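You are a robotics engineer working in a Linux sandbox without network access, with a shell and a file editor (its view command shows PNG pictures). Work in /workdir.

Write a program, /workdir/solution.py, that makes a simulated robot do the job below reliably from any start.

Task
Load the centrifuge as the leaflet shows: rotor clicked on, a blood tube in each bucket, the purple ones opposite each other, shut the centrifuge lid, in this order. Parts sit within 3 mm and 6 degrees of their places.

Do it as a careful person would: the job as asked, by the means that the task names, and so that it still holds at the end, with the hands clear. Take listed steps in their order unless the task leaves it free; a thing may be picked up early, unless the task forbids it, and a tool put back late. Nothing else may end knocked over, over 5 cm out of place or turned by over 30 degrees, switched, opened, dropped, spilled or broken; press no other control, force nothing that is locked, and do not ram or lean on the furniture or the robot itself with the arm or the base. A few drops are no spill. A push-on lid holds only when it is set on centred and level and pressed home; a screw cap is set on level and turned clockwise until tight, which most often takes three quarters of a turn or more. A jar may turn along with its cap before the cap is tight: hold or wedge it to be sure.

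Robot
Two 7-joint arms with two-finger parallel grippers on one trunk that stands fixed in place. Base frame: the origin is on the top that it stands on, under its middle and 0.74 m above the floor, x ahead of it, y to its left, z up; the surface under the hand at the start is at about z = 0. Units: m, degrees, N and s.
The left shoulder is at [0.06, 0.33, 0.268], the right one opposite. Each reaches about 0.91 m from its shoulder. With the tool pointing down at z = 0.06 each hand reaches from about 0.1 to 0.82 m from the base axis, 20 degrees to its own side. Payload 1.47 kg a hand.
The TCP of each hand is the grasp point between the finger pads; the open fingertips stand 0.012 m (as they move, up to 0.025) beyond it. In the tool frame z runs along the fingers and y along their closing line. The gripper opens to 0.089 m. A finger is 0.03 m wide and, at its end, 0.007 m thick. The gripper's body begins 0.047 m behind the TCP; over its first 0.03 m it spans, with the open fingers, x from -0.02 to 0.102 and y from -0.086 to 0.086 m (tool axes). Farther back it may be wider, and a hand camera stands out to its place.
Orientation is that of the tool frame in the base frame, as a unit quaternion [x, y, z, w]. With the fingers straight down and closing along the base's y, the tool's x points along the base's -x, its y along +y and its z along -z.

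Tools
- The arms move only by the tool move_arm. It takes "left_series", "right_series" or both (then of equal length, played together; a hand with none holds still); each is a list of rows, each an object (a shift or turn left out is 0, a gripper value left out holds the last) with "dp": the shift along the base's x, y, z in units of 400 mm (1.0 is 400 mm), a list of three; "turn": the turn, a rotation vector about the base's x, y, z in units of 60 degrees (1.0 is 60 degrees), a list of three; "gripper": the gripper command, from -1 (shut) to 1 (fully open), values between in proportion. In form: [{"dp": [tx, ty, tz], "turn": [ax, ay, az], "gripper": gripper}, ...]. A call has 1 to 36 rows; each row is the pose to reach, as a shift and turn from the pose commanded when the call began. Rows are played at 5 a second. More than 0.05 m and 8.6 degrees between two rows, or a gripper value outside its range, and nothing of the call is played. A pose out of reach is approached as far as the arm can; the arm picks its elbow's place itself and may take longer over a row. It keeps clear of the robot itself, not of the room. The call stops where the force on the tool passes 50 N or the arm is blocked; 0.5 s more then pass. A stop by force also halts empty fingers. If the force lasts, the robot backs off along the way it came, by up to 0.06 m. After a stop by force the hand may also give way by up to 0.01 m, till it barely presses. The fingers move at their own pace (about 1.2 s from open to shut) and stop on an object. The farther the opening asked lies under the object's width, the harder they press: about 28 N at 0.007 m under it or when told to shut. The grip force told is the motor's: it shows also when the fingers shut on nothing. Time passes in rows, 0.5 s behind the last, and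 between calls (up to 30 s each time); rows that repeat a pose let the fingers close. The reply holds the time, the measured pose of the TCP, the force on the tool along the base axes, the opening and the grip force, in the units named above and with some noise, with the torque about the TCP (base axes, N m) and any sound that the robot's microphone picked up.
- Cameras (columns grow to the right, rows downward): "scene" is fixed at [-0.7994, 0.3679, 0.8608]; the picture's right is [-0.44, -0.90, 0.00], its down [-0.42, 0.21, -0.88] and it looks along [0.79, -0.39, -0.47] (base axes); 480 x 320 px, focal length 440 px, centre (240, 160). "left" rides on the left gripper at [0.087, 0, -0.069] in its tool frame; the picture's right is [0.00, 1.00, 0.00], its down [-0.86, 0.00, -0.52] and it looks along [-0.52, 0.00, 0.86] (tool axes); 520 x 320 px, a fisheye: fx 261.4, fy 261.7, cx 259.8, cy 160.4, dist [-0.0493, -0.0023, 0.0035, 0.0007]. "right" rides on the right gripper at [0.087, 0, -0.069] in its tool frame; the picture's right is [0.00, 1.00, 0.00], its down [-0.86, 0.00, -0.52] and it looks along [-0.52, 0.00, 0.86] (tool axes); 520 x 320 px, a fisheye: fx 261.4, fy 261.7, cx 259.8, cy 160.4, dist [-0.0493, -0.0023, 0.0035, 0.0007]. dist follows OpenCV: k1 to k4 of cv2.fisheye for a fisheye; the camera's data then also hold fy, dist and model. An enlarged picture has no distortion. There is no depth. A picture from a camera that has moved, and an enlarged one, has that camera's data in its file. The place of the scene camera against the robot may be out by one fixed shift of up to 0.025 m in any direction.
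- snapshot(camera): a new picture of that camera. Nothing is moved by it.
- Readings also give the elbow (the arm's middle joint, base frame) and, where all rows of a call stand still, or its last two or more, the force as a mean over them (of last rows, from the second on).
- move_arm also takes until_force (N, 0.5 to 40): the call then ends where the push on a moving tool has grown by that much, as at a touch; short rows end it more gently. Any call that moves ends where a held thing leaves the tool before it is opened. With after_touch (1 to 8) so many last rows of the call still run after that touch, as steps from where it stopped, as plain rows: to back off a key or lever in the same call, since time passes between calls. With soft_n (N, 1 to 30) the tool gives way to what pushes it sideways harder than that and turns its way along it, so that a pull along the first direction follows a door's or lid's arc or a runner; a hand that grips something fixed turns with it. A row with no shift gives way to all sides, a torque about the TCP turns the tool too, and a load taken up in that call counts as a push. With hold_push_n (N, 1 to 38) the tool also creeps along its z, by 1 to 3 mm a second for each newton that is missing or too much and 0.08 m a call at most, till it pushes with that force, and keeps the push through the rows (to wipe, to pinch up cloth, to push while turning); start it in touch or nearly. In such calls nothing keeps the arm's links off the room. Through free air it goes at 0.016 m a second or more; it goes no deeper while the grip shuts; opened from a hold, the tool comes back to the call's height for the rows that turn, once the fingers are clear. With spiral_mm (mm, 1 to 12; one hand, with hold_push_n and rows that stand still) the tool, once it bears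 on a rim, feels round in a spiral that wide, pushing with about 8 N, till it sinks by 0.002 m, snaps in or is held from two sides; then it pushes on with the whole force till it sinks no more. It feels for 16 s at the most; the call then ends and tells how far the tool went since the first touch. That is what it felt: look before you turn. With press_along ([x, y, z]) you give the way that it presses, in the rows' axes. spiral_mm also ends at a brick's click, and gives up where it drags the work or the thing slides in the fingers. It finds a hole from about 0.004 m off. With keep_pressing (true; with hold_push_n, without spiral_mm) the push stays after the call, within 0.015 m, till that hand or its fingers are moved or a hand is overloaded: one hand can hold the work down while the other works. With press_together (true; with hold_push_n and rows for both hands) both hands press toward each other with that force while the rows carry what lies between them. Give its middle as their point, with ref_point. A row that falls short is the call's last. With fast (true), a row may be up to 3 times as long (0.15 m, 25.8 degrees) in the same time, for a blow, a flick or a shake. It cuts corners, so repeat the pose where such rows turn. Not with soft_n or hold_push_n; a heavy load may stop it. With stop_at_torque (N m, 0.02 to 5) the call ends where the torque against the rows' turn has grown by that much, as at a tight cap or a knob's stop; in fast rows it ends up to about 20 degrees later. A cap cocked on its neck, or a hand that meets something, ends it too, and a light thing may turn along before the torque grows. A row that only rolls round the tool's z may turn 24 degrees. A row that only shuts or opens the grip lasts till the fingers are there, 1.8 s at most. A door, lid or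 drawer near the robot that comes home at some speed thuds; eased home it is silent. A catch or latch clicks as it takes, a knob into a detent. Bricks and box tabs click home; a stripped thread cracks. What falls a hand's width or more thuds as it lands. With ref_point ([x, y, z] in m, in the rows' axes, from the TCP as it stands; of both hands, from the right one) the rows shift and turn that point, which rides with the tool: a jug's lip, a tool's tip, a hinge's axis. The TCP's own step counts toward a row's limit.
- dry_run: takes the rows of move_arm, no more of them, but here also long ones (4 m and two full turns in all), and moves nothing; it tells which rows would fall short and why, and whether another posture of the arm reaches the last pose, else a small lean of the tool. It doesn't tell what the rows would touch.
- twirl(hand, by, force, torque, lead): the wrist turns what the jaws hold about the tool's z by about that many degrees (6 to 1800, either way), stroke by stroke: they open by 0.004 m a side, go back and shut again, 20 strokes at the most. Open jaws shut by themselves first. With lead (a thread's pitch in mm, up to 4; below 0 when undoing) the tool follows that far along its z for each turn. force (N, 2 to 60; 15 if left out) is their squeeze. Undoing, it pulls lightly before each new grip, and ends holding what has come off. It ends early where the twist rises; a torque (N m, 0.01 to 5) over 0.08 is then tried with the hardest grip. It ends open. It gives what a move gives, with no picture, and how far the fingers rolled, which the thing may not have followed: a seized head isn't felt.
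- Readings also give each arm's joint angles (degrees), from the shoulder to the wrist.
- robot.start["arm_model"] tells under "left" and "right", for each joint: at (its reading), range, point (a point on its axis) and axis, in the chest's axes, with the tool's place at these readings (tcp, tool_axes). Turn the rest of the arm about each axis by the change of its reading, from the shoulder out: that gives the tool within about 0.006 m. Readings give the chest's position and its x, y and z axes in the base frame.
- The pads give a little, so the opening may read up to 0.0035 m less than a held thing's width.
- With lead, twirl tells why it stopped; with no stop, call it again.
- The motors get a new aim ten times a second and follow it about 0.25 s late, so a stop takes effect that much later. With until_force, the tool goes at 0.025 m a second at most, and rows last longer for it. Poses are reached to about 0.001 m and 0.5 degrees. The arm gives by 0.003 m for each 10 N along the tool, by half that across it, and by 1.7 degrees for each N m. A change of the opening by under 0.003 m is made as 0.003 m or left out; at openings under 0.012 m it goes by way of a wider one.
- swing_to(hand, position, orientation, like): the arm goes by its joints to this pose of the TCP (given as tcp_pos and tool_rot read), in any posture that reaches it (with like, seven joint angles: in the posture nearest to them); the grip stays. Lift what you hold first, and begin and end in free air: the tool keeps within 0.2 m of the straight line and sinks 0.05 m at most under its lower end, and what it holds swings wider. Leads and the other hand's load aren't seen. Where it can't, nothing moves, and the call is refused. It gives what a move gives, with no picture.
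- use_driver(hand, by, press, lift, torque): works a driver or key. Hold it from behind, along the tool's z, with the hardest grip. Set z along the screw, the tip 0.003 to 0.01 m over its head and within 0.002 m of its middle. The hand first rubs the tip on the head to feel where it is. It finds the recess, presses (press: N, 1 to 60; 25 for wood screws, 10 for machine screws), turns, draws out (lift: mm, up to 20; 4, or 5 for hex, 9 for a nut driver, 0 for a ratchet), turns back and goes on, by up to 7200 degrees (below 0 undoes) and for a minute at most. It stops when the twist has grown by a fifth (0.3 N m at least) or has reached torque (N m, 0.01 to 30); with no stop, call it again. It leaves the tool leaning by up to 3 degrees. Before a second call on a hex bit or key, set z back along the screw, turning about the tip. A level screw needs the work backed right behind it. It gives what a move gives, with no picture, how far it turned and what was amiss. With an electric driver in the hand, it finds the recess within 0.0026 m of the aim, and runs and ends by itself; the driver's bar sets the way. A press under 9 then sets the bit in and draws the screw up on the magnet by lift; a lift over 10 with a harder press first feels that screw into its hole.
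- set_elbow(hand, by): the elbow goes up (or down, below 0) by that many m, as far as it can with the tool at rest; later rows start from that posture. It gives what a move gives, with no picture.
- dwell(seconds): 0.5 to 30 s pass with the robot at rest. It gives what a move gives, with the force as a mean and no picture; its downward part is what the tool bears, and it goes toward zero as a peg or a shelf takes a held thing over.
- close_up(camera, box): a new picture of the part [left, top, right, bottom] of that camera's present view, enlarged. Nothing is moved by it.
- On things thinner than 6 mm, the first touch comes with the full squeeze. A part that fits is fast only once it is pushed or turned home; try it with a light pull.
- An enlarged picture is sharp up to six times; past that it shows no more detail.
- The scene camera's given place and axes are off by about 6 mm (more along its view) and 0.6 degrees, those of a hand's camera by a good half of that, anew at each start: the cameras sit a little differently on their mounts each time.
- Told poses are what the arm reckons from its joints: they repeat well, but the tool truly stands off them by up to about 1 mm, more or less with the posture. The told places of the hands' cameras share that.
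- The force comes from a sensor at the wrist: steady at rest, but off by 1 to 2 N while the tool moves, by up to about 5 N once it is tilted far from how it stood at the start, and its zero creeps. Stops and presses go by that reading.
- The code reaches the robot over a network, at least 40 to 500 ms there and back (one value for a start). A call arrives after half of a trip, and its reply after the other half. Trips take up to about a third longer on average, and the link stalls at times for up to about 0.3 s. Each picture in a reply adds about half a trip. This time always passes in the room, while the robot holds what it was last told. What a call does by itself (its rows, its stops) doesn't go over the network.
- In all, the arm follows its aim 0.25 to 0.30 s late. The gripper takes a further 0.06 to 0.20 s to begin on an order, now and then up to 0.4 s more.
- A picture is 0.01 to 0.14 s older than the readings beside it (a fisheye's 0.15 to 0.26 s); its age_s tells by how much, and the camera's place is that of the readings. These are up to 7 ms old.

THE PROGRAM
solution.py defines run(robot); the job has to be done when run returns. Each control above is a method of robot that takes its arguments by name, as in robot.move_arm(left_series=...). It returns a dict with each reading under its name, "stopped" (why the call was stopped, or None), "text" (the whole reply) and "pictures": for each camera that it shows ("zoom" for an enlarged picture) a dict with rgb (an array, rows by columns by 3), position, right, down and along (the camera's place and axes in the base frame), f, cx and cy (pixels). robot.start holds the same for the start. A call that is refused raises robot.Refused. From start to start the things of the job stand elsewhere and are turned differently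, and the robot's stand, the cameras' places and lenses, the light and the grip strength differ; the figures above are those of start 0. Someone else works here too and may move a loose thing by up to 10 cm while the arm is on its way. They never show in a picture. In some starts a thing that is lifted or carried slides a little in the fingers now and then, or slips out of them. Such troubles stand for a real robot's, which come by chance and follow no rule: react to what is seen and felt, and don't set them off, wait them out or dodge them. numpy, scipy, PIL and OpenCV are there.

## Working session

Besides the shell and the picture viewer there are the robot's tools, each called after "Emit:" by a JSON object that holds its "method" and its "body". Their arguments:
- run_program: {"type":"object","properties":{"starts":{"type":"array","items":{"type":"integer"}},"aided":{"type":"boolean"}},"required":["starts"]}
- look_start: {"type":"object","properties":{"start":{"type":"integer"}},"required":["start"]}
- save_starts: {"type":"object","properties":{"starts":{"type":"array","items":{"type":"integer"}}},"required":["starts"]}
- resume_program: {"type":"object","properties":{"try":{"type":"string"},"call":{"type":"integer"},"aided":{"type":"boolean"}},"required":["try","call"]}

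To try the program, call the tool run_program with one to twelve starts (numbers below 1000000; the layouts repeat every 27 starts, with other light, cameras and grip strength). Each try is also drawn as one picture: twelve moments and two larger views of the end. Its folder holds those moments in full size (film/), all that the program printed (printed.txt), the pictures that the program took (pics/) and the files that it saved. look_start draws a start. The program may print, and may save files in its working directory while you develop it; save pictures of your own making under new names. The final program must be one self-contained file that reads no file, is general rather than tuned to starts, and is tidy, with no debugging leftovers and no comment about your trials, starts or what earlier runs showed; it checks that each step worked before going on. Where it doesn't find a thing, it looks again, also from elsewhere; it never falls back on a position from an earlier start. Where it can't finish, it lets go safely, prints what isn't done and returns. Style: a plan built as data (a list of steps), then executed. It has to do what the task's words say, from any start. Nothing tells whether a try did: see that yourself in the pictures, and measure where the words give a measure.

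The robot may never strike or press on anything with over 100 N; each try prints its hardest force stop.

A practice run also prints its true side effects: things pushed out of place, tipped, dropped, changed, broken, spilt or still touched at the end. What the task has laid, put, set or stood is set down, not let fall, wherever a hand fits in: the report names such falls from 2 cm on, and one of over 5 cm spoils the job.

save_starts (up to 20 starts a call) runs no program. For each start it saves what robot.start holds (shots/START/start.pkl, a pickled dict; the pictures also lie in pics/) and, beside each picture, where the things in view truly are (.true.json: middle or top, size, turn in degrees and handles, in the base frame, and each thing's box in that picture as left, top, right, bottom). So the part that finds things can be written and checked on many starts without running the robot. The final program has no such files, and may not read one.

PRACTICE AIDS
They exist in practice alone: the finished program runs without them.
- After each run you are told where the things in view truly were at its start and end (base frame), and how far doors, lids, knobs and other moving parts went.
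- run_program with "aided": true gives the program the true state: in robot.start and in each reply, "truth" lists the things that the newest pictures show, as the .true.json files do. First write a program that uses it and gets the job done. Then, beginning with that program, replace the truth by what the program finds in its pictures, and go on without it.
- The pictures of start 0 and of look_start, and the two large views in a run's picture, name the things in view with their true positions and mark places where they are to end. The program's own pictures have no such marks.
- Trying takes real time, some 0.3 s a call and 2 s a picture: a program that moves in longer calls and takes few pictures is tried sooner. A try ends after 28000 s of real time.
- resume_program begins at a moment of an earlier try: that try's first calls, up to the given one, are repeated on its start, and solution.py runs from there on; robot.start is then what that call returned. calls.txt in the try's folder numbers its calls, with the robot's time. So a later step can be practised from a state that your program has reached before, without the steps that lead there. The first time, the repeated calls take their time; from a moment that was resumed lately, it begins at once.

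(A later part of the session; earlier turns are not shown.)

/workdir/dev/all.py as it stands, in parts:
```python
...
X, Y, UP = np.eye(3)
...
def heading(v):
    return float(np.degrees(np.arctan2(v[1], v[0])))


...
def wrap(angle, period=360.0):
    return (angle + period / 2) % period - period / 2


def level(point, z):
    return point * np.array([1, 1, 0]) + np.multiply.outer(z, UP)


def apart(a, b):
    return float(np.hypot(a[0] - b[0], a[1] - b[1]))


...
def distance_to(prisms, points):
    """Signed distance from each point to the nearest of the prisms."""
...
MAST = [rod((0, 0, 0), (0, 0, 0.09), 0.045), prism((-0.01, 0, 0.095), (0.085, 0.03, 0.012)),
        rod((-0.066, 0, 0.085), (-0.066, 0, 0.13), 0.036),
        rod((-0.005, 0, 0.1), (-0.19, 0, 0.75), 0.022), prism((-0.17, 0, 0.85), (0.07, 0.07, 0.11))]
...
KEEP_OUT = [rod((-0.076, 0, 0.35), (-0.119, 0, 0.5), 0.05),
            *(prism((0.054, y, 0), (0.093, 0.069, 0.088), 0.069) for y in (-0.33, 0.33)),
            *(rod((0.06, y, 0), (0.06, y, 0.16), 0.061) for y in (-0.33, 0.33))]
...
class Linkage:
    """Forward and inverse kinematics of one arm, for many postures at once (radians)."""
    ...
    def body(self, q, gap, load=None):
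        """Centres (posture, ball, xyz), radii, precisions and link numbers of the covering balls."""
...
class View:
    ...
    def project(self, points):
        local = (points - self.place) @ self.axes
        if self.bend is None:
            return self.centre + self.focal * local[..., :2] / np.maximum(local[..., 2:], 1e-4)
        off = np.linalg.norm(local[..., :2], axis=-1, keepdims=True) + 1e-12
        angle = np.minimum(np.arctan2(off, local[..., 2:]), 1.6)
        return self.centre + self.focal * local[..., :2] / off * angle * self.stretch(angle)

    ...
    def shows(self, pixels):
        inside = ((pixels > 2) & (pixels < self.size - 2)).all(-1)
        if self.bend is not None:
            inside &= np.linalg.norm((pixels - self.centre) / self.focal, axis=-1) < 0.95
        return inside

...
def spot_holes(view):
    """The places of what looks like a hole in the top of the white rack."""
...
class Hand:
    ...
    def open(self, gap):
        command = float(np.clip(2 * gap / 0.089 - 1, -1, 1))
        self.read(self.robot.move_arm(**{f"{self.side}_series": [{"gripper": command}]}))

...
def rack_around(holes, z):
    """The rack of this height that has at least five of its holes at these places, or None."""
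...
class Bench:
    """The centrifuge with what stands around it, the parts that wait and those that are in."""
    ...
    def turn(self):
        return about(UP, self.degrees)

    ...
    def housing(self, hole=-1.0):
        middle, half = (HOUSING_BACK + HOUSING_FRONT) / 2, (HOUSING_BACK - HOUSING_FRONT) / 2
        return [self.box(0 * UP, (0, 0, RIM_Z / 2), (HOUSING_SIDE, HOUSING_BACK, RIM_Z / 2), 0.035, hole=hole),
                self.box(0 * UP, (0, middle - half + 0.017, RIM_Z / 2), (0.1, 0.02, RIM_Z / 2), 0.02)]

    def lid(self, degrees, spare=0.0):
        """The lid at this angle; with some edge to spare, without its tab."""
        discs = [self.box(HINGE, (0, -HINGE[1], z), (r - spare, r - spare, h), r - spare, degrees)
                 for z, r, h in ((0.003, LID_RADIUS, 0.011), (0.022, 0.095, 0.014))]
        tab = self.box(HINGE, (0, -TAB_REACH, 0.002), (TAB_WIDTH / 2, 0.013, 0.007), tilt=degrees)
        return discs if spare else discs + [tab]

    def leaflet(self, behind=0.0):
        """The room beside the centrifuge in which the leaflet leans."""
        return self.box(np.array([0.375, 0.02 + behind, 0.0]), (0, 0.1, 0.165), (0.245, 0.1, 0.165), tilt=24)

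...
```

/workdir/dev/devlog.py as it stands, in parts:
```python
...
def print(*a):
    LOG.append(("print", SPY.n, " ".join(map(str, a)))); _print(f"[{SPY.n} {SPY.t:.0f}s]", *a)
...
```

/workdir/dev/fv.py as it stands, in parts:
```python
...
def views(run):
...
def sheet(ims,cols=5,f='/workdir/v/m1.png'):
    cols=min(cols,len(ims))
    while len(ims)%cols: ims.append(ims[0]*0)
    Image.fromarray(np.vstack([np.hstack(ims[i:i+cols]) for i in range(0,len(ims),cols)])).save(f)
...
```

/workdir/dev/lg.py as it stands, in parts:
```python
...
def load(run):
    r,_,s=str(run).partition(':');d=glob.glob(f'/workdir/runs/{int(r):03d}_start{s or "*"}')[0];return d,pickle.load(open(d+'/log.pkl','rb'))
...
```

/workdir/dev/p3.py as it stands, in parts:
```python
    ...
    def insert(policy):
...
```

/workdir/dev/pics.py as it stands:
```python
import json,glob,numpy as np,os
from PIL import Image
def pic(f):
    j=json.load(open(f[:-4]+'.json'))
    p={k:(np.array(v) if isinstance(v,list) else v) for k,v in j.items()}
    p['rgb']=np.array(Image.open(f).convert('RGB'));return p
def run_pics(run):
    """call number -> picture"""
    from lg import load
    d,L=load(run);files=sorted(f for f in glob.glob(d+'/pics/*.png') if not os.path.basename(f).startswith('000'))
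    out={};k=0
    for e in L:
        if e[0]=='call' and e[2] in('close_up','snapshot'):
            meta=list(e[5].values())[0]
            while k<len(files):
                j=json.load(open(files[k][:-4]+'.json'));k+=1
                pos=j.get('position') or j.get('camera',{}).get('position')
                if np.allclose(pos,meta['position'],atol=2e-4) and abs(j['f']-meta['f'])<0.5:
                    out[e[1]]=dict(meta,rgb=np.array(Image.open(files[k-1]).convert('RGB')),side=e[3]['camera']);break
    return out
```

View /workdir/runs/036_start243006/film/07_683s.png

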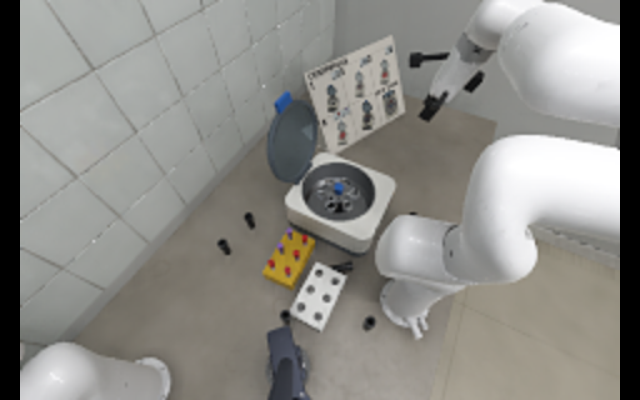

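```bash
cd /workdir/dev; cat lib.py | head -30; sed -n 1,40p lg.py; grep -n "" ../runs/036_start243006/calls.txt | sed -n 318,326p | cut -c1-200
```

```text
import glob
exec(compile(''.join(open(f).read() for f in sorted(glob.glob('/workdir/dev/src/*.py'))),'/workdir/dev/all.py','exec'))
open('/workdir/dev/all.py','w').write(''.join(open(f).read() for f in sorted(glob.glob('/workdir/dev/src/*.py'))))
import sys,pickle,glob,numpy as np
from scipy.spatial.transform import Rotation as R
def load(run):
    r,_,s=str(run).partition(':');d=glob.glob(f'/workdir/runs/{int(r):03d}_start{s or "*"}')[0];return d,pickle.load(open(d+'/log.pkl','rb'))
def f(v,k=1,n=0): return '['+' '.join(f'{x*k:.{n}f}' for x in v)+']'
def show(run,a=0,b=10**9,brief=False):
    d,L=load(run)
    for e in L:
        if not a<=e[1]<=b: continue
        if e[0]=='call':
            _,n,name,kw,r,p=e
            if name in('close_up','snapshot','dry_run','dwell'):
                if not brief: print(n,name,kw.get('camera'))
                continue
            h=kw.get('hand') or ([k[:-7] for k in kw if k.endswith('_series')]+['left'])[0]
            extra=[l for l in r['text'].split('\n') if not l.startswith(('t:','left_','right_','chest','left joints','right joints','stopped in row'))]
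            if brief and not(r['stopped'] or extra): continue
            s=f"{n} {r['t']:.0f}s {h[0]} {name[:5]} {f(r[h+'_tcp_pos'],1000,1)} F{f(r[h+'_ft_force'],1,1)} g{r[h+'_finger_gap']*1000:.1f}"
            if name=='swing_to': s+=f" q{f(r[h+'_joint angles'])} dq{np.abs(np.array(r[h+'_joint angles'])-kw['like']).max():.0f}"
            else:
                rows=kw[h+'_series'];s+=f" {len(rows)}r "+(f(rows[-1]['dp'],400) if 'dp' in rows[-1] else '')+' '.join(f'{k}={v}' for k,v in kw.items() if not k.endswith('series'))
            if r['stopped']: s+=' STOP '+(r['stopped'][:18] if 'as was asked' in r['stopped'] else r['stopped'][:150])
            print(s,' | '.join(extra)[:260])
        elif e[0]=='fit_part':
            x=e[2];print('   fit',x['guess']['kind'],x['free'],f(x['seen']['top'],1000,1),'d',f(x['seen']['top']-x['guess']['top'],1000,1),f"tilt {np.degrees(np.arccos(min(1,x['seen']['axes'][:,2]@x['guess']['axes'][:,2]))):.1f} share {x['share']:.2f}")
        elif e[0]=='fit_centrifuge': print('   cal',f(e[2][0][:3],1000,1),f(e[2][0][3:],57.3,2),f(e[2][1],1000,1),round(e[2][2],2),round(e[2][3],2))
        elif e[0]=='waiting': print('   waiting',' '.join(f"{p['kind'][:2]}{f(p['top'][:2],1000)}{p['score']:.1f}" for p in e[2]))
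        elif e[0]=='chosen': print('   chosen',e[2]['kind'],f(e[2]['top'][:2],1000),e[3],round(e[4],1),'lean',round(np.degrees(np.arcsin(e[5][2,0]))))
        elif e[0]=='enter':
            if e[2] in('search','shut_lid','set_down'): print('  >',e[2])
        elif e[0]=='refused': print(e[1],'REFUSED',e[2],f(e[3].get('like',[])),e[4][:300])
        else: print('  ##',e[2][:200])
if __name__=='__main__':
    a=[x for x in sys.argv[1:] if x!='-b'];show(a[0],*map(int,a[1:]),brief='-b' in sys.argv)
318:318 637.8 s swing_to
319:319 639.3 s swing_to
320:320 641.5 s swing_to
321:321 642.8 s swing_to
322:322 645.0 s swing_to
323:323 646.8 s swing_to
324:324 648.8 s swing_to
325:325 649.0 s close_up
326:326 652.0 s swing_to
```

```bash
cd /workdir/dev; cat > t70.py <<'EOF'
from lib import *
from lg import load
import pickle
d,L=load('036:243006')
start=pickle.load(open(glob.glob('/workdir/shots/*/start.pkl')[0],'rb'))
cal=[e for e in L if e[0]=='fit_centrifuge'][0][2]
b=Bench(cal[1],cal[2]);print(cal[1],cal[2])
lk={s:Linkage(start,s) for s in('left','right')}
for e in L:
    if e[0]=='call' and e[1] in(313,314):
        _,n,name,kw,r,p=e
        print(n,kw['position'],np.round(kw['like']),r['left_joint angles'],r['right_joint angles'],r['left_torque'],r['text'][-300:])
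        for q in (np.radians(r['left_joint angles']),np.radians(kw['like'])):
            c,rad,pr,links=lk['left'].body(q[None],0.052);c=c[0]
            c2,r2,_,l2=lk['right'].body(np.radians(r['right_joint angles'])[None],0.052);c2=c2[0]
            g=cdist(c,c2)-rad[:,None]-r2;i,j=np.unravel_index(g.argmin(),g.shape)
            print('  other',round(g.min(),3),links[i],np.round(c[i],3),l2[j],np.round(c2[j],3))
            for nm,P in (('mast',MAST),('keep',KEEP_OUT),('housing',b.housing()),('lid',b.lid(100)),('leaflet',[b.leaflet()])):
                g=distance_to(P,c)-rad;g[links<2]=1;print('  ',nm,round(g.min(),3),links[g.argmin()],np.round(c[g.argmin()],3))
EOF
python3 t70.py
```

```text
[ 0.38557452 -0.25033823  0.        ] -44.78459328871075
313 [0.2355884939871115, -0.3275187652914144, 0.2240064098384258] [ 81.  28.  -3.  86. -15.  47.  75.] [80.1, 28.2, -2.3, 86.2, -15.7, 47.4, 75.8] [100.7, -31.0, 49.5, 82.4, 2.0, 122.5, 132.6] [0.02, -0.03, 0.01] 3, 0.12, 0.04]
right_finger_gap: 0.0527
right_grasp_force: 0.1
right_joint angles: [100.7, -31.0, 49.5, 82.4, 2.0, 122.5, 132.6]
right_elbow: [0.0431, -0.4571, 0.5371]
chest position: [-0.0, 0.0001, 0.2681]
chest axes: [[1.0, 0.0, 0.0], [0.0, 1.0, 0.0], [0.0, 0.0, 1.0]]
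head pan, tilt: [-17.2, 54.8]
  other 0.045 7 [ 0.173 -0.295  0.305] 1 [ 0.06  -0.33   0.268]
   mast 0.154 3 [0.06  0.141 0.501]
   keep 0.057 2 [-0.027  0.317  0.264]
   housing 0.076 7 [ 0.237 -0.303  0.201]
   lid 0.216 5 [ 0.226 -0.182  0.447]
   leaflet 0.267 7 [ 0.302 -0.314  0.328]
  other 0.045 7 [ 0.174 -0.295  0.304] 1 [ 0.06  -0.33   0.268]
   mast 0.153 3 [0.058 0.141 0.501]
   keep 0.057 2 [-0.027  0.318  0.264]
   housing 0.075 7 [ 0.236 -0.303  0.2  ]
   lid 0.214 5 [ 0.226 -0.181  0.445]
   leaflet 0.266 7 [ 0.302 -0.313  0.326]
314 [0.18914754308745063, -0.27422105572741, 0.13499999457838063] [80. 31.  0. 91. -9. 55. 70.] [79.3, 30.8, 1.4, 91.0, -11.4, 53.7, 72.1] [100.6, -31.0, 49.6, 82.4, 2.1, 122.5, 132.7] [0.07, -0.03, 0.0] 0, 0.0001, 0.2681]
chest axes: [[1.0, 0.0, 0.0], [0.0, 1.0, 0.0], [0.0, 0.0, 1.0]]
head pan, tilt: [-17.2, 54.8]
stops so far: 1, the hardest at 50 N
stopped (left hand): the force on the tool passed its limit at 50 N (the readings are from after the stop); the commanded pose is now the measured one
  other 0.024 7 [ 0.14  -0.265  0.233] 1 [ 0.06  -0.33   0.241]
   mast 0.148 3 [0.061 0.132 0.493]
   keep 0.043 7 [ 0.176 -0.307  0.123]
   housing 0.012 7 [ 0.212 -0.256  0.126]
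   lid 0.206 5 [ 0.209 -0.186  0.388]
   leaflet 0.264 7 [ 0.269 -0.292  0.235]
  other 0.027 7 [ 0.14  -0.261  0.229] 1 [ 0.06  -0.33   0.241]
   mast 0.146 3 [0.059 0.131 0.492]
   keep 0.038 7 [ 0.173 -0.3    0.118]
   housing 0.013 7 [ 0.209 -0.25   0.121]
   lid 0.203 5 [ 0.211 -0.184  0.384]
   leaflet 0.262 7 [ 0.269 -0.289  0.227]
```

```bash
cd /workdir/dev; cat t64.py; cat > t71.py <<'EOF'
from fv import *
run='036:243006'
L,V=views(run)
cal=[e for e in L if e[0]=='fit_centrifuge'][0][2]
b=Bench(cal[1],cal[2])
target=np.array([0.2,-0.27,0.1])
c=[]
for n,v in V.items():
    if v.size[0]==520:
        u=v.project(target[None])[0]
        if 60<u[0]<460 and 40<u[1]<230: c.append((np.linalg.norm(v.place-target),n))
c.sort();print(c[:8])
ims=[]
for _,n in c[:4]:
    v=V[n];im=cv2.resize(v.picture['rgb'],None,fx=1.5,fy=1.5,interpolation=cv2.INTER_CUBIC)
    g=np.array([(x,y,0.1) for x in np.arange(-.16,.16,.002) for y in np.arange(-.18,.16,.002)])
    P=b.spindle+g@b.turn.T
    dd=distance_to(b.housing(),P);P=P[np.abs(dd)<0.0006]
    for z,col in((0.12,(255,0,0)),(0.0,(0,255,0))):
        for u in v.project(level(P,z)): cv2.circle(im,(int(u[0]*1.5),int(u[1]*1.5)),0,col,-1)
    cv2.putText(im,str(n),(4,16),0,0.5,(255,255,0));ims.append(im)
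sheet(ims,2)
EOF
python3 t71.py
```

```text
"""best wide picture of a place in a run, cropped: t64.py RUN:START x y fromcall ..."""
from fv import *
ims=[]
for a in sys.argv[1:]:
    run,x,y,n0=a.split(',');p=np.array([float(x),float(y),0.02]);L,V=views(run)
    c=[(np.linalg.norm(v.place-p)+1.0*apart(v.place,p),n) for n,v in V.items() if n>int(n0) and v.bend is not None and v.shows(v.project(p[None]))[0] and v.project(p)[1]<215 and 60<v.project(p)[1]]
    n=min(c)[1];v=V[n];u=v.project(p);r=min(0.11/v.pixel_size(p),150)
    M=np.array([[200/r,0,200-u[0]*200/r],[0,200/r,200-u[1]*200/r]])
    im=cv2.warpAffine(v.picture['rgb'],M,(400,400),flags=cv2.INTER_CUBIC);cv2.putText(im,f'{run} {n}',(4,16),0,0.5,(255,255,0));ims.append(im)
sheet(ims,4)
[(np.float64(0.13213261357127307), 494), (np.float64(0.133974536605355), 350), (np.float64(0.14395368497251013), 632), (np.float64(0.14426482515035363), 119), (np.float64(0.1545034685504349), 235), (np.float64(0.15478755241464442), 159), (np.float64(0.1600549201600008), 742), (np.float64(0.1677570892276915), 546)]
```

View /workdir/v/m1.png

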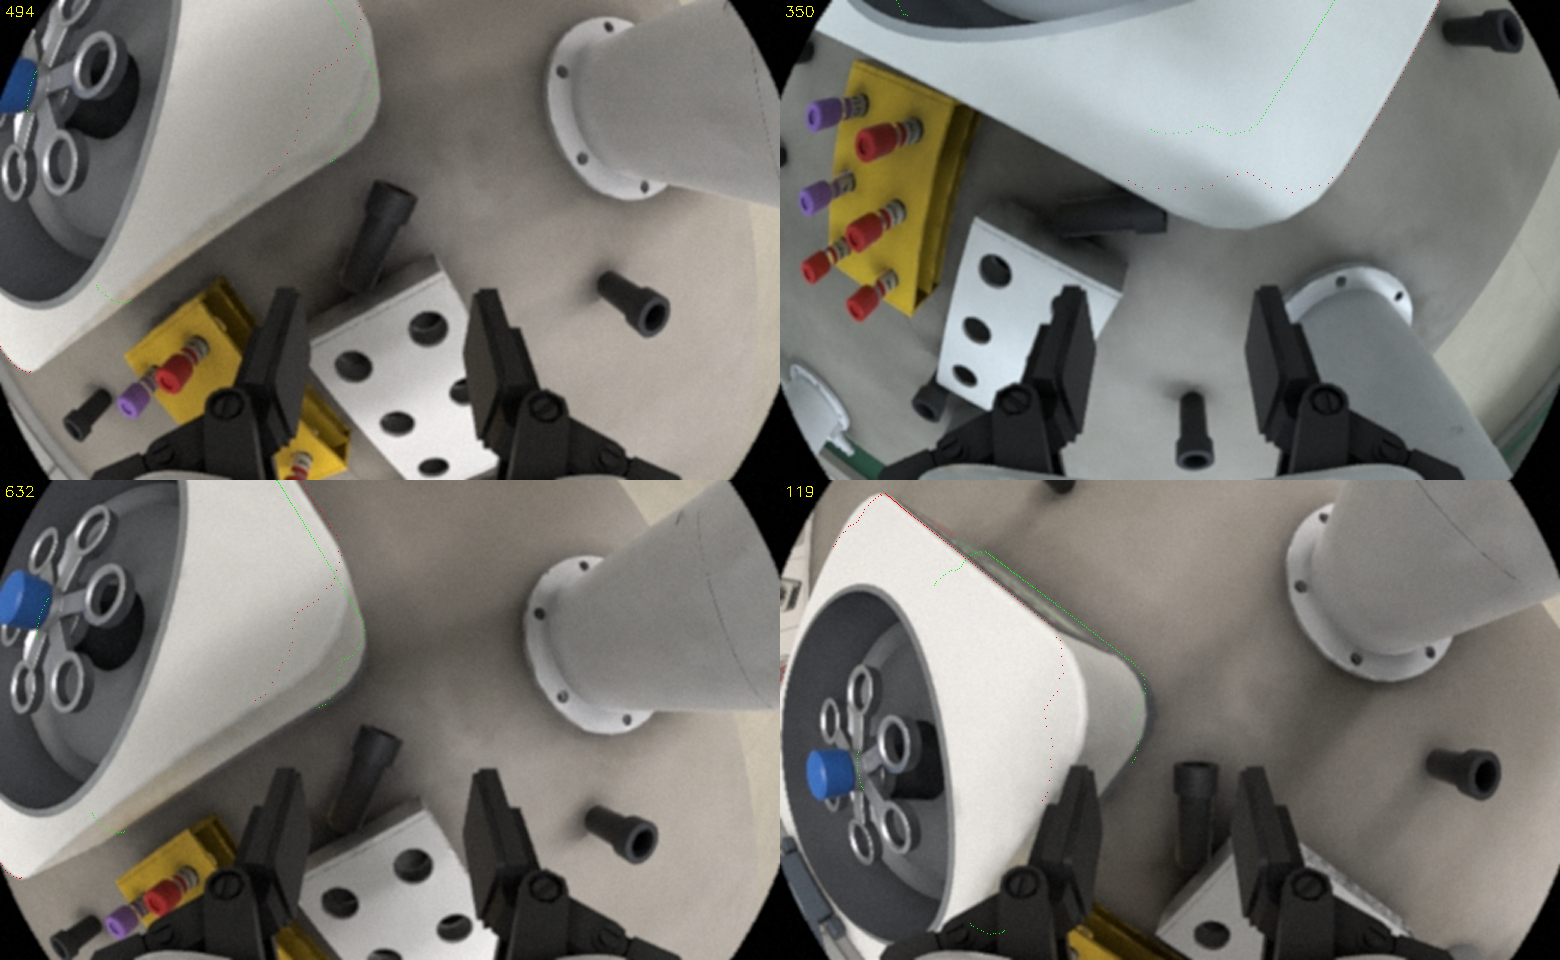

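```bash
cd /workdir/dev; cat > t72.py <<'EOF'
from fv import *
run='036:243006'
L,V=views(run)
cal=[e for e in L if e[0]=='fit_centrifuge'][0][2]
b=Bench(cal[1],cal[2])
ims=[]
def best(target,k=2):
    c=[]
    for n,v in V.items():
        if v.size[0]==520:
            u=v.project(target[None])[0]
            if 100<u[0]<420 and 40<u[1]<190 and v.place[2]>0.19: c.append((np.linalg.norm(v.place-target)+2*apart(v.place,target),n))
    c.sort();return [n for _,n in c[:k]]
for cx,cy in((-.1,-.12),(.1,-.12),(-.1,.1),(.1,.1)):
  for n in best(b.spindle+b.turn@[cx,cy,.12]):
    v=V[n];s=np.linspace(-.06,.06,400)
    g=np.stack(np.broadcast_arrays(cx+s[None,:],cy-s[:,None],0.12),-1)
    P=b.spindle+g.reshape(-1,3)@b.turn.T
    u=v.project(P).reshape(400,400,2).astype(np.float32)-0.5
    im=cv2.remap(v.picture['rgb'],u[...,0],u[...,1],cv2.INTER_CUBIC)
    P0=level(P,0.06)
    for r,col in((0.025,(255,0,0)),(0.035,(0,200,0))):
        box=[b.box(0*UP,(0,-0.009,.06),(.119,.134,.06),r)]
        m=(np.abs(distance_to(box,P0))<0.0002).reshape(400,400);im[m]=col
    cv2.putText(im,f'{n} {cx} {cy} eye {np.round((v.place-b.spindle)@b.turn,2)}',(4,16),0,0.45,(0,0,255));ims.append(im)
sheet(ims,4)
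EOF
python3 t72.py
```

```text
(no output)
```

View /workdir/v/m1.png

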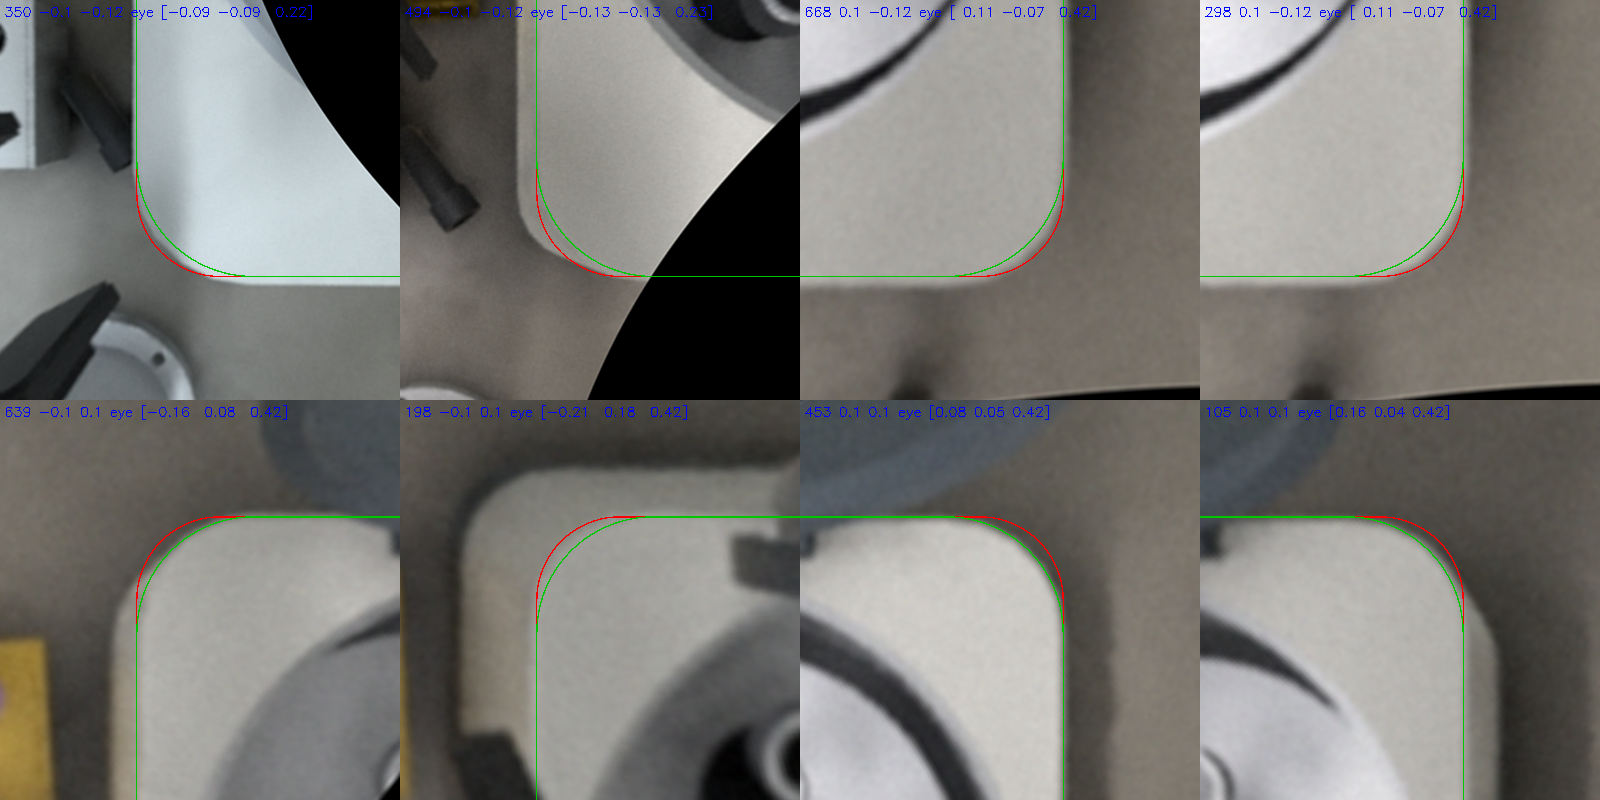

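```bash
cd /workdir/dev; cat > t73.py <<'EOF'
from fv import *
run=sys.argv[1]
L,V=views(run)
ims=[]
for n in map(int,sys.argv[2:]):
    n=max(k for k in V if k<=n and V[k].size[0]==520)
    v=V[n];im=cv2.resize(v.picture['rgb'],None,fx=1.5,fy=1.5,interpolation=cv2.INTER_CUBIC)
    cv2.putText(im,f'{n} {np.round(v.place,3)}',(4,16),0,0.5,(255,255,0));ims.append(im)
sheet(ims,2)
EOF
python3 t73.py 036:243011 428 436; python3 - <<'EOF'
import sys
sys.path.insert(0,'/workdir/dev')
from lg import *
d,L=load('036:243011')
for e in L:
    if e[0]=='call' and e[1] in (432,433):
        r=e[4];print(e[1],r['right_tool_rot'],r['right_joint angles'],r['right_torque'],r['right_grasp_force']);print(R.from_quat(r['right_tool_rot']).as_matrix().round(2))
EOF
```

```text
432 [-0.288, 0.921, -0.239, -0.108] [64.8, 30.1, 25.4, 114.3, -9.3, 69.1, -118.6] [-0.09, 0.04, 0.02] 22.7
[[-0.81 -0.58 -0.06]
 [-0.48  0.72 -0.5 ]
 [ 0.34 -0.38 -0.86]]
433 [-0.29, 0.92, -0.24, -0.108] [72.2, 34.0, 27.2, 108.5, -7.2, 70.8, -111.6] [-0.14, 0.04, 0.05] 0.1
[[-0.81 -0.59 -0.06]
 [-0.48  0.72 -0.5 ]
 [ 0.34 -0.38 -0.86]]
```

View /workdir/v/m1.png

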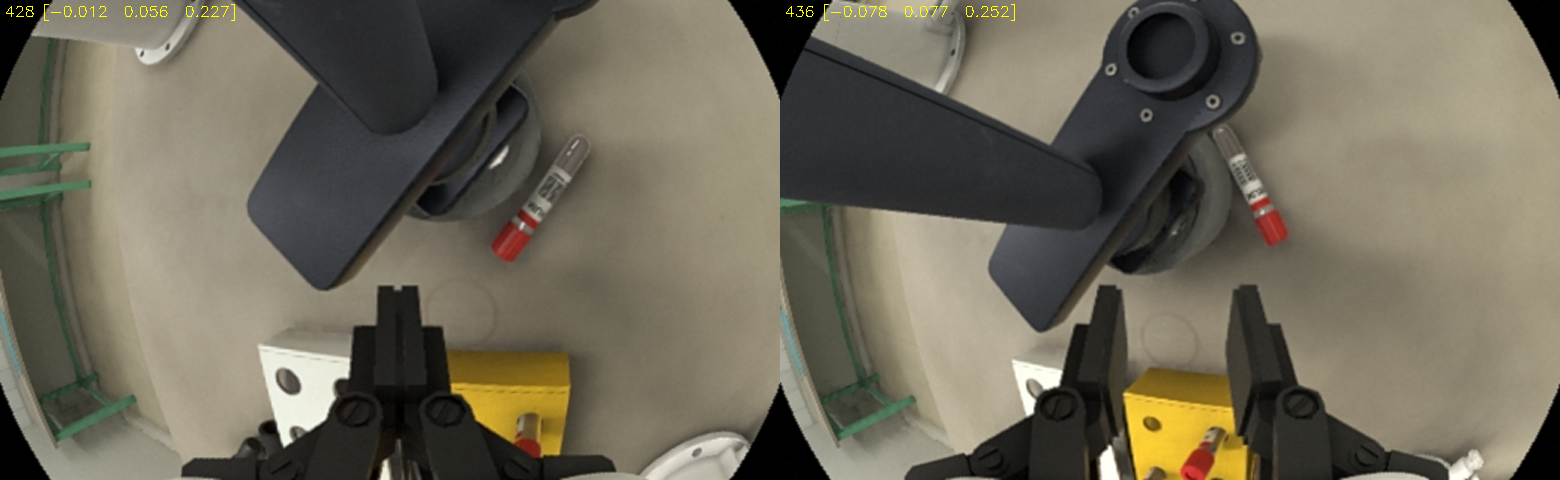

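```bash
cd /workdir/dev; cat e8.py; for s in 243003 243010 243009; do echo == $s; cat ../runs/036_start$s/printed.txt | cut -c1-220 | tail -15; done
```

```text
_go, _pg, _pp, _ch, _D = Job.go, Job.plan_grasp, Job.plan_push, Job.choose, dict(armed=False, keep=[], used=[])
def go(self, hand, goal):
    if hand.load and _D["armed"]:
        _D["armed"] = False
        first = self.far_space(hand).route(hand.posture, goal, hand.barred)[0]
        for f in [*_D["rng"].uniform(0.0, 0.9, 10), 0.1, 0.0]:
            q = hand.posture + f * (first - hand.posture)
            if distance_to(self.bench.housing(), level(hand.linkage.tool(q[None])[0], np.array([0.05])))[0] > 0.05: break
        hand.swing(q); hand.open(0.05); self.robot.dwell(seconds=1); LOG.append(("print", SPY.n, f"DROP {hand.load.kind.name} {hand.place.round(3)}"))
        _D["used"] = []; _D["keep"] = [p.top for p in self.bench.waiting if p.score > 0.6 and not p.fallen] + _D["lost"]
        self.check_load(hand)
    _go(self, hand, goal)
def kept(p): return any(apart(p.top, t) < 0.02 for t in _D["keep"])
def choose(self, kind, number):
    w = _ch(self, kind, number); g = w.grips
    _D["used"].append("U" if g is USUAL else "A" if g is AWKWARD else "R" if g is RAISING else "S" if g is SHIFTING else "P"); return w
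Job.go, Job.choose = go, choose
Job.plan_grasp = lambda s, p, n, g: Way() if kept(p) else _pg(s, p, n, g)
Job.plan_push = lambda s, p: Way() if kept(p) else _pp(s, p)
def _run(robot):
    global print
    job = Job(robot); _D["rng"] = np.random.default_rng(int(abs(job.hands[0].lens["position"][0]) * 1e6 + job.hands[0].lens["f"] * 1e3)); _D["lost"] = []
    loud, out, seats = print, [], []
    print = lambda *a: LOG.append(("print", SPY.n, " ".join(map(str, a))))
    try:
        for step in PLAN[:4]: carry_out(job, step)
        def trial(kind, n):
            _D.update(armed=True, keep=list(_D["lost"])); job.in_doubt = False; n0 = SPY.n
            ok = carry_out(job, Step("t", Job.load, (kind, n)), 5)
            if not ok:
                carry_out(job, PLAN[-1], 2); _D["lost"] += [p.top for p in job.bench.waiting if p.fallen]
            out.append(f"{kind.name[0]}{n0}-{SPY.n}:{''.join(_D['used'])[:9]}{'+' if ok else '!'}"); return ok
        for n in range(4):
            if SPY.n < 500 and trial(BUCKET, n): seats.append(n)
        for n, kind in zip(seats, (RED, PURPLE, RED, RED)):
            if SPY.n < 800: trial(kind, n)
    finally:
        print = loud; print(" ".join(out))
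== 243003
[818 1518s] b58-236:APPSPPSRU+ b236-293:UPU+ b293-379:UPUR+ b379-420:U+ r420-644:USPSUU! p644-746:RSR+ r746-818:UR+
[818 1518s] real 2793s cpu 333s
== 243010
[575 894s] b53-111:UR+ b111-258:SSSS! b258-347:PPUU+ b347-385:R+ r385-466:SUR+ p466-534:SR+ r534-575:U+
[575 894s] real 1656s cpu 132s
== 243009
[494 697s] b49-132:SR! b132-169:U+ b169-236:RU+ b236-280:U+ r280-411:UUUUAR+ p411-456:R+ r456-494:U+
[494 697s] real 1247s cpu 98s
```

```bash
cd /workdir/dev; python3 lg.py 036:243003 | grep -v "waiting\|swing\|close_up\|snapshot\|dry_run\| up \[" | cut -c1-130 | sed -n 25,130p
```

```text
68 111s l move_ [194.4 -263.5 134.4] F[0.0 0.0 -0.4] g52.8 1r [-1 -0 -0] 
69 114s l move_ [194.1 -263.8 71.7] F[-0.2 0.2 -0.2] g52.8 14r [0 0 -63]until_force=6 
70 116s l move_ [194.0 -263.9 71.6] F[-0.3 0.2 0.0] g27.1 1r  
71 118s l move_ [193.9 -263.8 182.2] F[-0.1 0.3 -0.6] g27.1 7r [0 0 110] 
73 121s l move_ [193.9 -263.9 182.0] F[-0.1 0.4 -0.4] g50.2 1r  heard: thud
74 dwell None
  ## DROP bucket [ 0.194 -0.264  0.182]
75 124s l move_ [194.0 -263.9 182.0] F[0.1 0.2 -0.4] g0.0 1r  
  ## t: the bucket slipped out of the fingers
76 126s r move_ [-114.1 -291.6 688.3] F[0.6 -0.8 0.1] g50.5 1r  
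   chosen bucket [231 -98] right 5.8 lean 12
83 156s r move_ [416.8 -215.4 236.3] F[-0.1 -0.1 0.0] g41.6 1r  
  > search
   fit bucket fallen [48.4 128.4 56.6] d [2.3 -1.1 42.9] tilt 88.5 share 0.95
   fit bucket fallen [156.1 -154.6 59.6] d [-7.6 19.5 46.0] tilt 89.3 share 0.91
   fit bucket fallen [200.0 -109.6 58.0] d [23.2 15.1 44.3] tilt 87.3 share 0.69
  > search
   fit bucket fallen [34.2 -90.8 60.6] d [34.1 18.9 47.0] tilt 84.8 share 0.95
   fit bucket fallen [51.5 120.2 58.4] d [-20.4 14.2 44.7] tilt 89.5 share 0.91
   fit bucket fallen [158.2 -159.8 59.8] d [14.1 33.9 46.2] tilt 84.7 share 0.90
  > search
   fit bucket fallen [48.9 126.0 56.3] d [0.8 -3.1 42.7] tilt 88.3 share 0.94
   fit bucket fallen [31.6 -86.9 58.8] d [-8.1 8.3 45.2] tilt 89.7 share 0.90
   fit bucket fallen [92.0 -221.0 14.1] d [-63.1 22.8 0.4] tilt 173.7 share 0.88
   chosen bucket [92 -221] left 6.1 lean -25
104 192s l move_ [-247.8 188.2 663.5] F[0.3 0.5 -1.0] g0.0 1r  
   fit bucket fallen [90.4 -219.9 13.3] d [-1.6 1.1 -0.8] tilt 0.5 share 0.81
117 211s l move_ [148.5 -266.3 134.7] F[0.0 0.5 -0.8] g0.0 1r [-2 1 -1] 
118 216s l move_ [148.9 -266.6 44.1] F[-0.1 0.6 -0.5] g0.0 22r [0 0 -104]until_force=5 STOP stopped in row 21  
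119 218s l move_ [148.1 -266.1 159.2] F[0.1 0.4 -0.9] g0.0 5r [0 0 115] 
120 219s l move_ [148.5 -266.3 159.6] F[0.1 0.3 -0.8] g53.1 1r  
   fit bucket fallen [312.3 -405.1 62.4] d [-28.8 48.8 48.8] tilt 85.8 share 0.94
   fit bucket fallen [339.2 -445.6 13.3] d [-34.0 60.6 -0.4] tilt 169.8 share 0.40
  > search
  > search
   fit bucket fallen [155.8 -152.7 59.5] d [-2.9 13.7 45.8] tilt 89.2 share 0.90
   fit bucket fallen [200.0 -109.7 60.6] d [0.8 7.8 46.9] tilt 89.3 share 0.73
   fit bucket fallen [90.7 -220.3 14.1] d [-61.3 22.1 0.4] tilt 173.8 share 0.60
   chosen bucket [91 -220] right 7.8 lean 38
137 250s r move_ [277.1 -431.5 330.3] F[-0.3 0.0 0.0] g0.0 1r  
   fit bucket fallen [141.9 -225.3 13.7] d [51.2 -5.0 -0.4] tilt 174.0 share 0.89
   chosen bucket [142 -225] right 33.1 lean 44
141 257s r move_ [143.0 -263.6 135.0] F[-0.8 0.3 -0.1] g45.5 1r  
   fit bucket fallen [92.5 -220.0 13.7] d [-49.4 5.3 0.0] tilt 174.0 share 0.95
   chosen bucket [93 -220] left 9.7 lean -10
147 268s l move_ [-238.0 482.6 671.5] F[0.5 0.4 -0.6] g0.0 1r  
   fit bucket fallen [90.7 -219.6 13.3] d [-1.8 0.4 -0.4] tilt 0.4 share 0.93
   chosen bucket [91 -220] left 9.0 lean -13
155 286s l move_ [173.1 -253.9 134.8] F[-0.5 0.1 -0.7] g0.0 1r  
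   fit bucket fallen [90.8 -219.8 13.7] d [0.1 -0.2 0.4] tilt 0.2 share 0.71
163 299s l move_ [164.5 -270.9 134.8] F[-0.1 0.1 -0.4] g0.0 1r [0 -0 0] 
164 304s l move_ [163.8 -271.1 30.4] F[0.0 0.0 -0.7] g0.0 22r [0 0 -105]until_force=5 
165 310s l move_ [71.4 -178.2 30.9] F[0.0 0.0 -0.8] g0.0 27r [-93 93 0]until_force=5 
166 312s l move_ [71.9 -178.0 160.5] F[-0.2 0.1 -1.1] g0.0 6r [-0 0 130] 
167 314s l move_ [71.8 -178.4 160.4] F[-0.2 0.1 -0.8] g52.5 1r  
   fit bucket fallen [312.9 -406.2 61.5] d [-20.7 32.8 47.8] tilt 85.7 share 0.90
   fit bucket fallen [313.0 -406.4 61.4] d [-62.2 104.5 47.7] tilt 85.9 share 0.90
   fit bucket fallen [89.5 -156.4 13.3] d [-42.9 39.8 -0.4] tilt 169.2 share 0.37
  > search
   fit bucket fallen [132.4 -198.2 13.7] d [-1.3 0.3 0.0] tilt 8.1 share 0.41
   fit bucket fallen [34.7 -88.9 61.5] d [34.3 -6.1 47.8] tilt 85.2 share 0.89
  > search
   fit bucket fallen [32.9 -88.4 59.8] d [-18.2 8.7 46.1] tilt 89.5 share 0.90
   fit bucket fallen [84.6 -155.3 13.3] d [-48.4 44.3 -0.4] tilt 172.1 share 0.68
   chosen bucket [85 -155] right 24.4 lean 15
184 340s r move_ [213.1 -146.3 330.1] F[-0.5 0.3 0.1] g45.5 1r  
   fit bucket fallen [95.1 -147.4 14.1] d [10.4 7.9 0.8] tilt 12.6 share 0.29
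   fit bucket fallen [33.9 -86.9 61.2] d [-7.6 7.3 47.5] tilt 87.9 share 0.86
   fit bucket fallen [202.9 -112.1 62.6] d [13.4 2.2 48.9] tilt 89.8 share 0.79
   fit bucket fallen [128.1 -200.3 13.3] d [-2.1 -4.5 -0.4] tilt 22.0 share 0.32
  > search
   fit bucket fallen [322.0 -405.4 56.3] d [-66.1 34.5 42.6] tilt 85.5 share 0.89
   fit bucket fallen [84.8 -152.7 13.3] d [-42.0 36.2 -0.4] tilt 172.0 share 0.62
   fit bucket fallen [163.0 -155.2 58.4] d [18.8 -2.7 44.7] tilt 89.4 share 0.80
   chosen bucket [85 -153] right 19.4 lean -15
197 359s r move_ [-148.7 -209.4 330.3] F[0.5 0.0 0.1] g45.5 1r  
   fit bucket fallen [84.9 -153.8 13.3] d [0.0 -1.2 0.0] tilt 0.1 share 0.53
203 366s r move_ [89.9 -159.2 135.6] F[-0.4 0.5 -0.1] g45.5 1r [0 -1 -0] 
204 372s r move_ [89.8 -159.0 31.4] F[-0.3 0.5 0.1] g45.5 22r [0 0 -104]until_force=6 
205 373s r move_ [89.8 -159.1 31.4] F[-0.4 0.1 0.3] g26.7 1r  
206 376s r move_ [91.1 -158.8 200.3] F[-0.4 0.5 -0.1] g26.7 9r [0 0 169] 
  > set_down
   fit bucket held [502.2 -425.1 177.0] d [0.1 0.0 -1.9] tilt 0.0 share 0.93
211 384s r move_ [501.7 -444.1 172.6] F[1.4 -0.6 -0.1] g26.7 1r [-0 -0 -0] 
212 389s r move_ [502.4 -444.2 95.4] F[1.4 -0.6 -0.2] g26.7 20r [0 0 -77]until_force=8 soft_n=3 
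213 392s r move_ [502.6 -444.5 58.6] F[1.2 -0.8 1.5] g26.7 12r [0 0 -48]until_force=8 soft_n=3 STOP stopped in row 12  
214 393s r move_ [502.6 -444.5 58.6] F[1.4 -0.6 1.0] g26.7 1r  
215 394s r move_ [502.6 -444.4 58.5] F[1.5 -0.6 0.1] g37.6 1r  
216 396s r move_ [502.3 -443.7 172.6] F[1.3 -0.6 0.0] g37.6 5r [0 0 114] 
   chosen bucket [502 -426] right 1.2 lean 0
217 398s r move_ [502.5 -444.1 172.4] F[1.4 -0.7 0.0] g52.8 1r  
223 403s r move_ [502.7 -424.6 135.2] F[0.0 0.3 -0.1] g52.8 1r [0 1 -0] 
224 407s r move_ [502.4 -425.1 71.3] F[-0.1 0.3 0.1] g52.8 14r [0 0 -63]until_force=6 
225 409s r move_ [502.4 -425.1 71.4] F[0.0 0.4 0.4] g26.1 1r  
226 411s r move_ [502.5 -425.2 181.3] F[-0.2 0.5 -0.6] g26.1 7r [0 0 110] 
   fit bucket held [416.5 -214.9 226.6] d [0.0 0.0 0.5] tilt 0.0 share 0.73
230 416s r move_ [416.4 -215.9 233.2] F[0.0 0.6 0.0] g26.1 1r [-0 -0 -0] 
231 420s r move_ [416.2 -215.8 160.3] F[-0.2 0.5 -0.4] g26.1 19r [0 0 -73]until_force=8 soft_n=3 
232 423s r move_ [416.6 -215.9 127.2] F[-0.7 0.1 1.3] g26.1 12r [0 0 -47]until_force=8 soft_n=3 STOP stopped in row 11  
233 424s r move_ [416.8 -215.9 127.2] F[-0.5 0.3 0.7] g26.1 1r  
234 425s r move_ [416.7 -215.9 127.1] F[0.0 0.5 0.2] g38.0 1r  
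235 427s r move_ [416.4 -216.0 214.8] F[0.0 0.4 -0.1] g38.0 4r [0 0 88] 
   chosen bucket [202 -114] right 2.6 lean 0
237 429s r move_ [416.6 -215.9 214.8] F[0.0 0.5 0.1] g53.1 1r  
243 434s r move_ [202.0 -113.2 135.0] F[-0.2 0.4 0.0] g53.1 1r [-1 0 -0] 
244 437s r move_ [202.0 -113.4 71.0] F[0.0 0.4 -0.1] g53.1 14r [0 0 -63]until_force=6 
```

```bash
cd /workdir/dev; cat > t74.py <<'EOF'
from fv import *
for run in sys.argv[1:]:
    L,V=views(run);print(run);last=None
    for n,v in V.items():
        if v.size[0]!=520 or n<20: continue
        r=rack_around(spot_holes(v),0.04)
        if r is None: continue
        cur=np.r_[r[:2]*1000,wrap(heading(r[8:].reshape(3,3)[:,0]),180)]
        if last is None or np.abs(cur-last).max()>5: print('  ',n,'prev',globals().get('pn'),np.round(cur));last=cur
        pn=n
EOF
python3 t74.py 036:243003 036:243006 036:243010 036:243000 036:243011 036:243013 036:243021
```

```text
Still running in the background as job /tmp/bash_jobs.1000/d87c434be02b (pid 12489).
```

```bash
cd /workdir/dev; cat /tmp/bash_jobs.1000/d87c434be02b/stdout | head -60; free -m; grep -n "def spot_holes" -A22 src/3_see.py
```

```text
               total        used        free      shared  buff/cache   available
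Mem:            3984         299        3776          13          65        3685
Swap:              0           0           0
432:def spot_holes(view):
433-    """The places of what looks like a hole in the top of the white rack."""
434-    pixels = np.array(list(product(*(np.arange(1.0, side, 2) for side in view.size))))
435-    places = view.on_level(pixels[view.shows(pixels)], BUCKET_RACK_Z)
436-    places, ring = places[np.linalg.norm(places - view.place, axis=1) < 0.5], compass(np.arange(0, 360, 45.0))
437-    scores = contrast(view, "dark", [places + 0.008 * d for d in ring], [places + 0.0145 * d for d in ring])
438-    holes = places[peaks(places, 2 * scores, 0.02)]
439-    light, colour = (np.median(view.value(tint, holes[:, None] + 0.017 * ring), 1) for tint in ("light", "colour"))
440-    return holes[(colour < GREY) & (light > light.max(initial=0) - 0.25)]
441-
442-
443-def like_a_hole(view, bucket, bench_light):
444-    """From 0 to 1: how much a seeming bucket is ringed by white, as a hole in a rack is."""
445-    middle = view.on_level(view.project(bucket.at(0.02)), BUCKET_RACK_Z)
446-    ring = view.value("light", middle + 0.021 * compass(np.arange(0, 360, 30.0)))
447-    return float(np.clip((np.percentile(ring, 25) - bench_light) / 0.25, 0, 1))
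448-
449-
450-def is_dark(view, bucket):
451-    """Whether the top of a seeming bucket is darker than most of the picture."""
452-    face = view.value("light", bucket.top + 0.0113 * compass(np.arange(0, 360, 20.0)))
453-    return np.median(face) < np.median(view.channel("light")) - 0.15
454-
```

```bash
cd /workdir/dev; cat > t74.py <<'EOF'
from fv import *
run=sys.argv[1]
L,V=views(run);print(run);last=None;pn=0
for n in list(V):
    v=V.pop(n)
    if v.size[0]!=520 or n<20: continue
    if not v.shows(v.project(np.array([[float(sys.argv[2]),float(sys.argv[3]),0.04]])))[0] or v.place[2]>0.45: continue
    r=rack_around(spot_holes(v),0.04)
    if r is None: continue
    cur=np.r_[r[:2]*1000,wrap(heading(r[8:].reshape(3,3)[:,0]),180)]
    if last is None or np.abs(cur-last).max()>6: print('  ',n,'prev',pn,np.round(cur),flush=True);last=cur
    pn=n
EOF
(timeout 200 python3 t74.py 036:243003 0.18 -0.1 > /tmp/a.txt &  timeout 200 python3 t74.py 036:243006 0.15 -0.15 > /tmp/b.txt; wait); cat /tmp/a.txt /tmp/b.txt
```

```text
036:243003
   20 prev 0 [183. -26. -65.]
   696 prev 670 [177. -26. -66.]
036:243006
   76 prev 0 [ 139. -113.  -46.]
```

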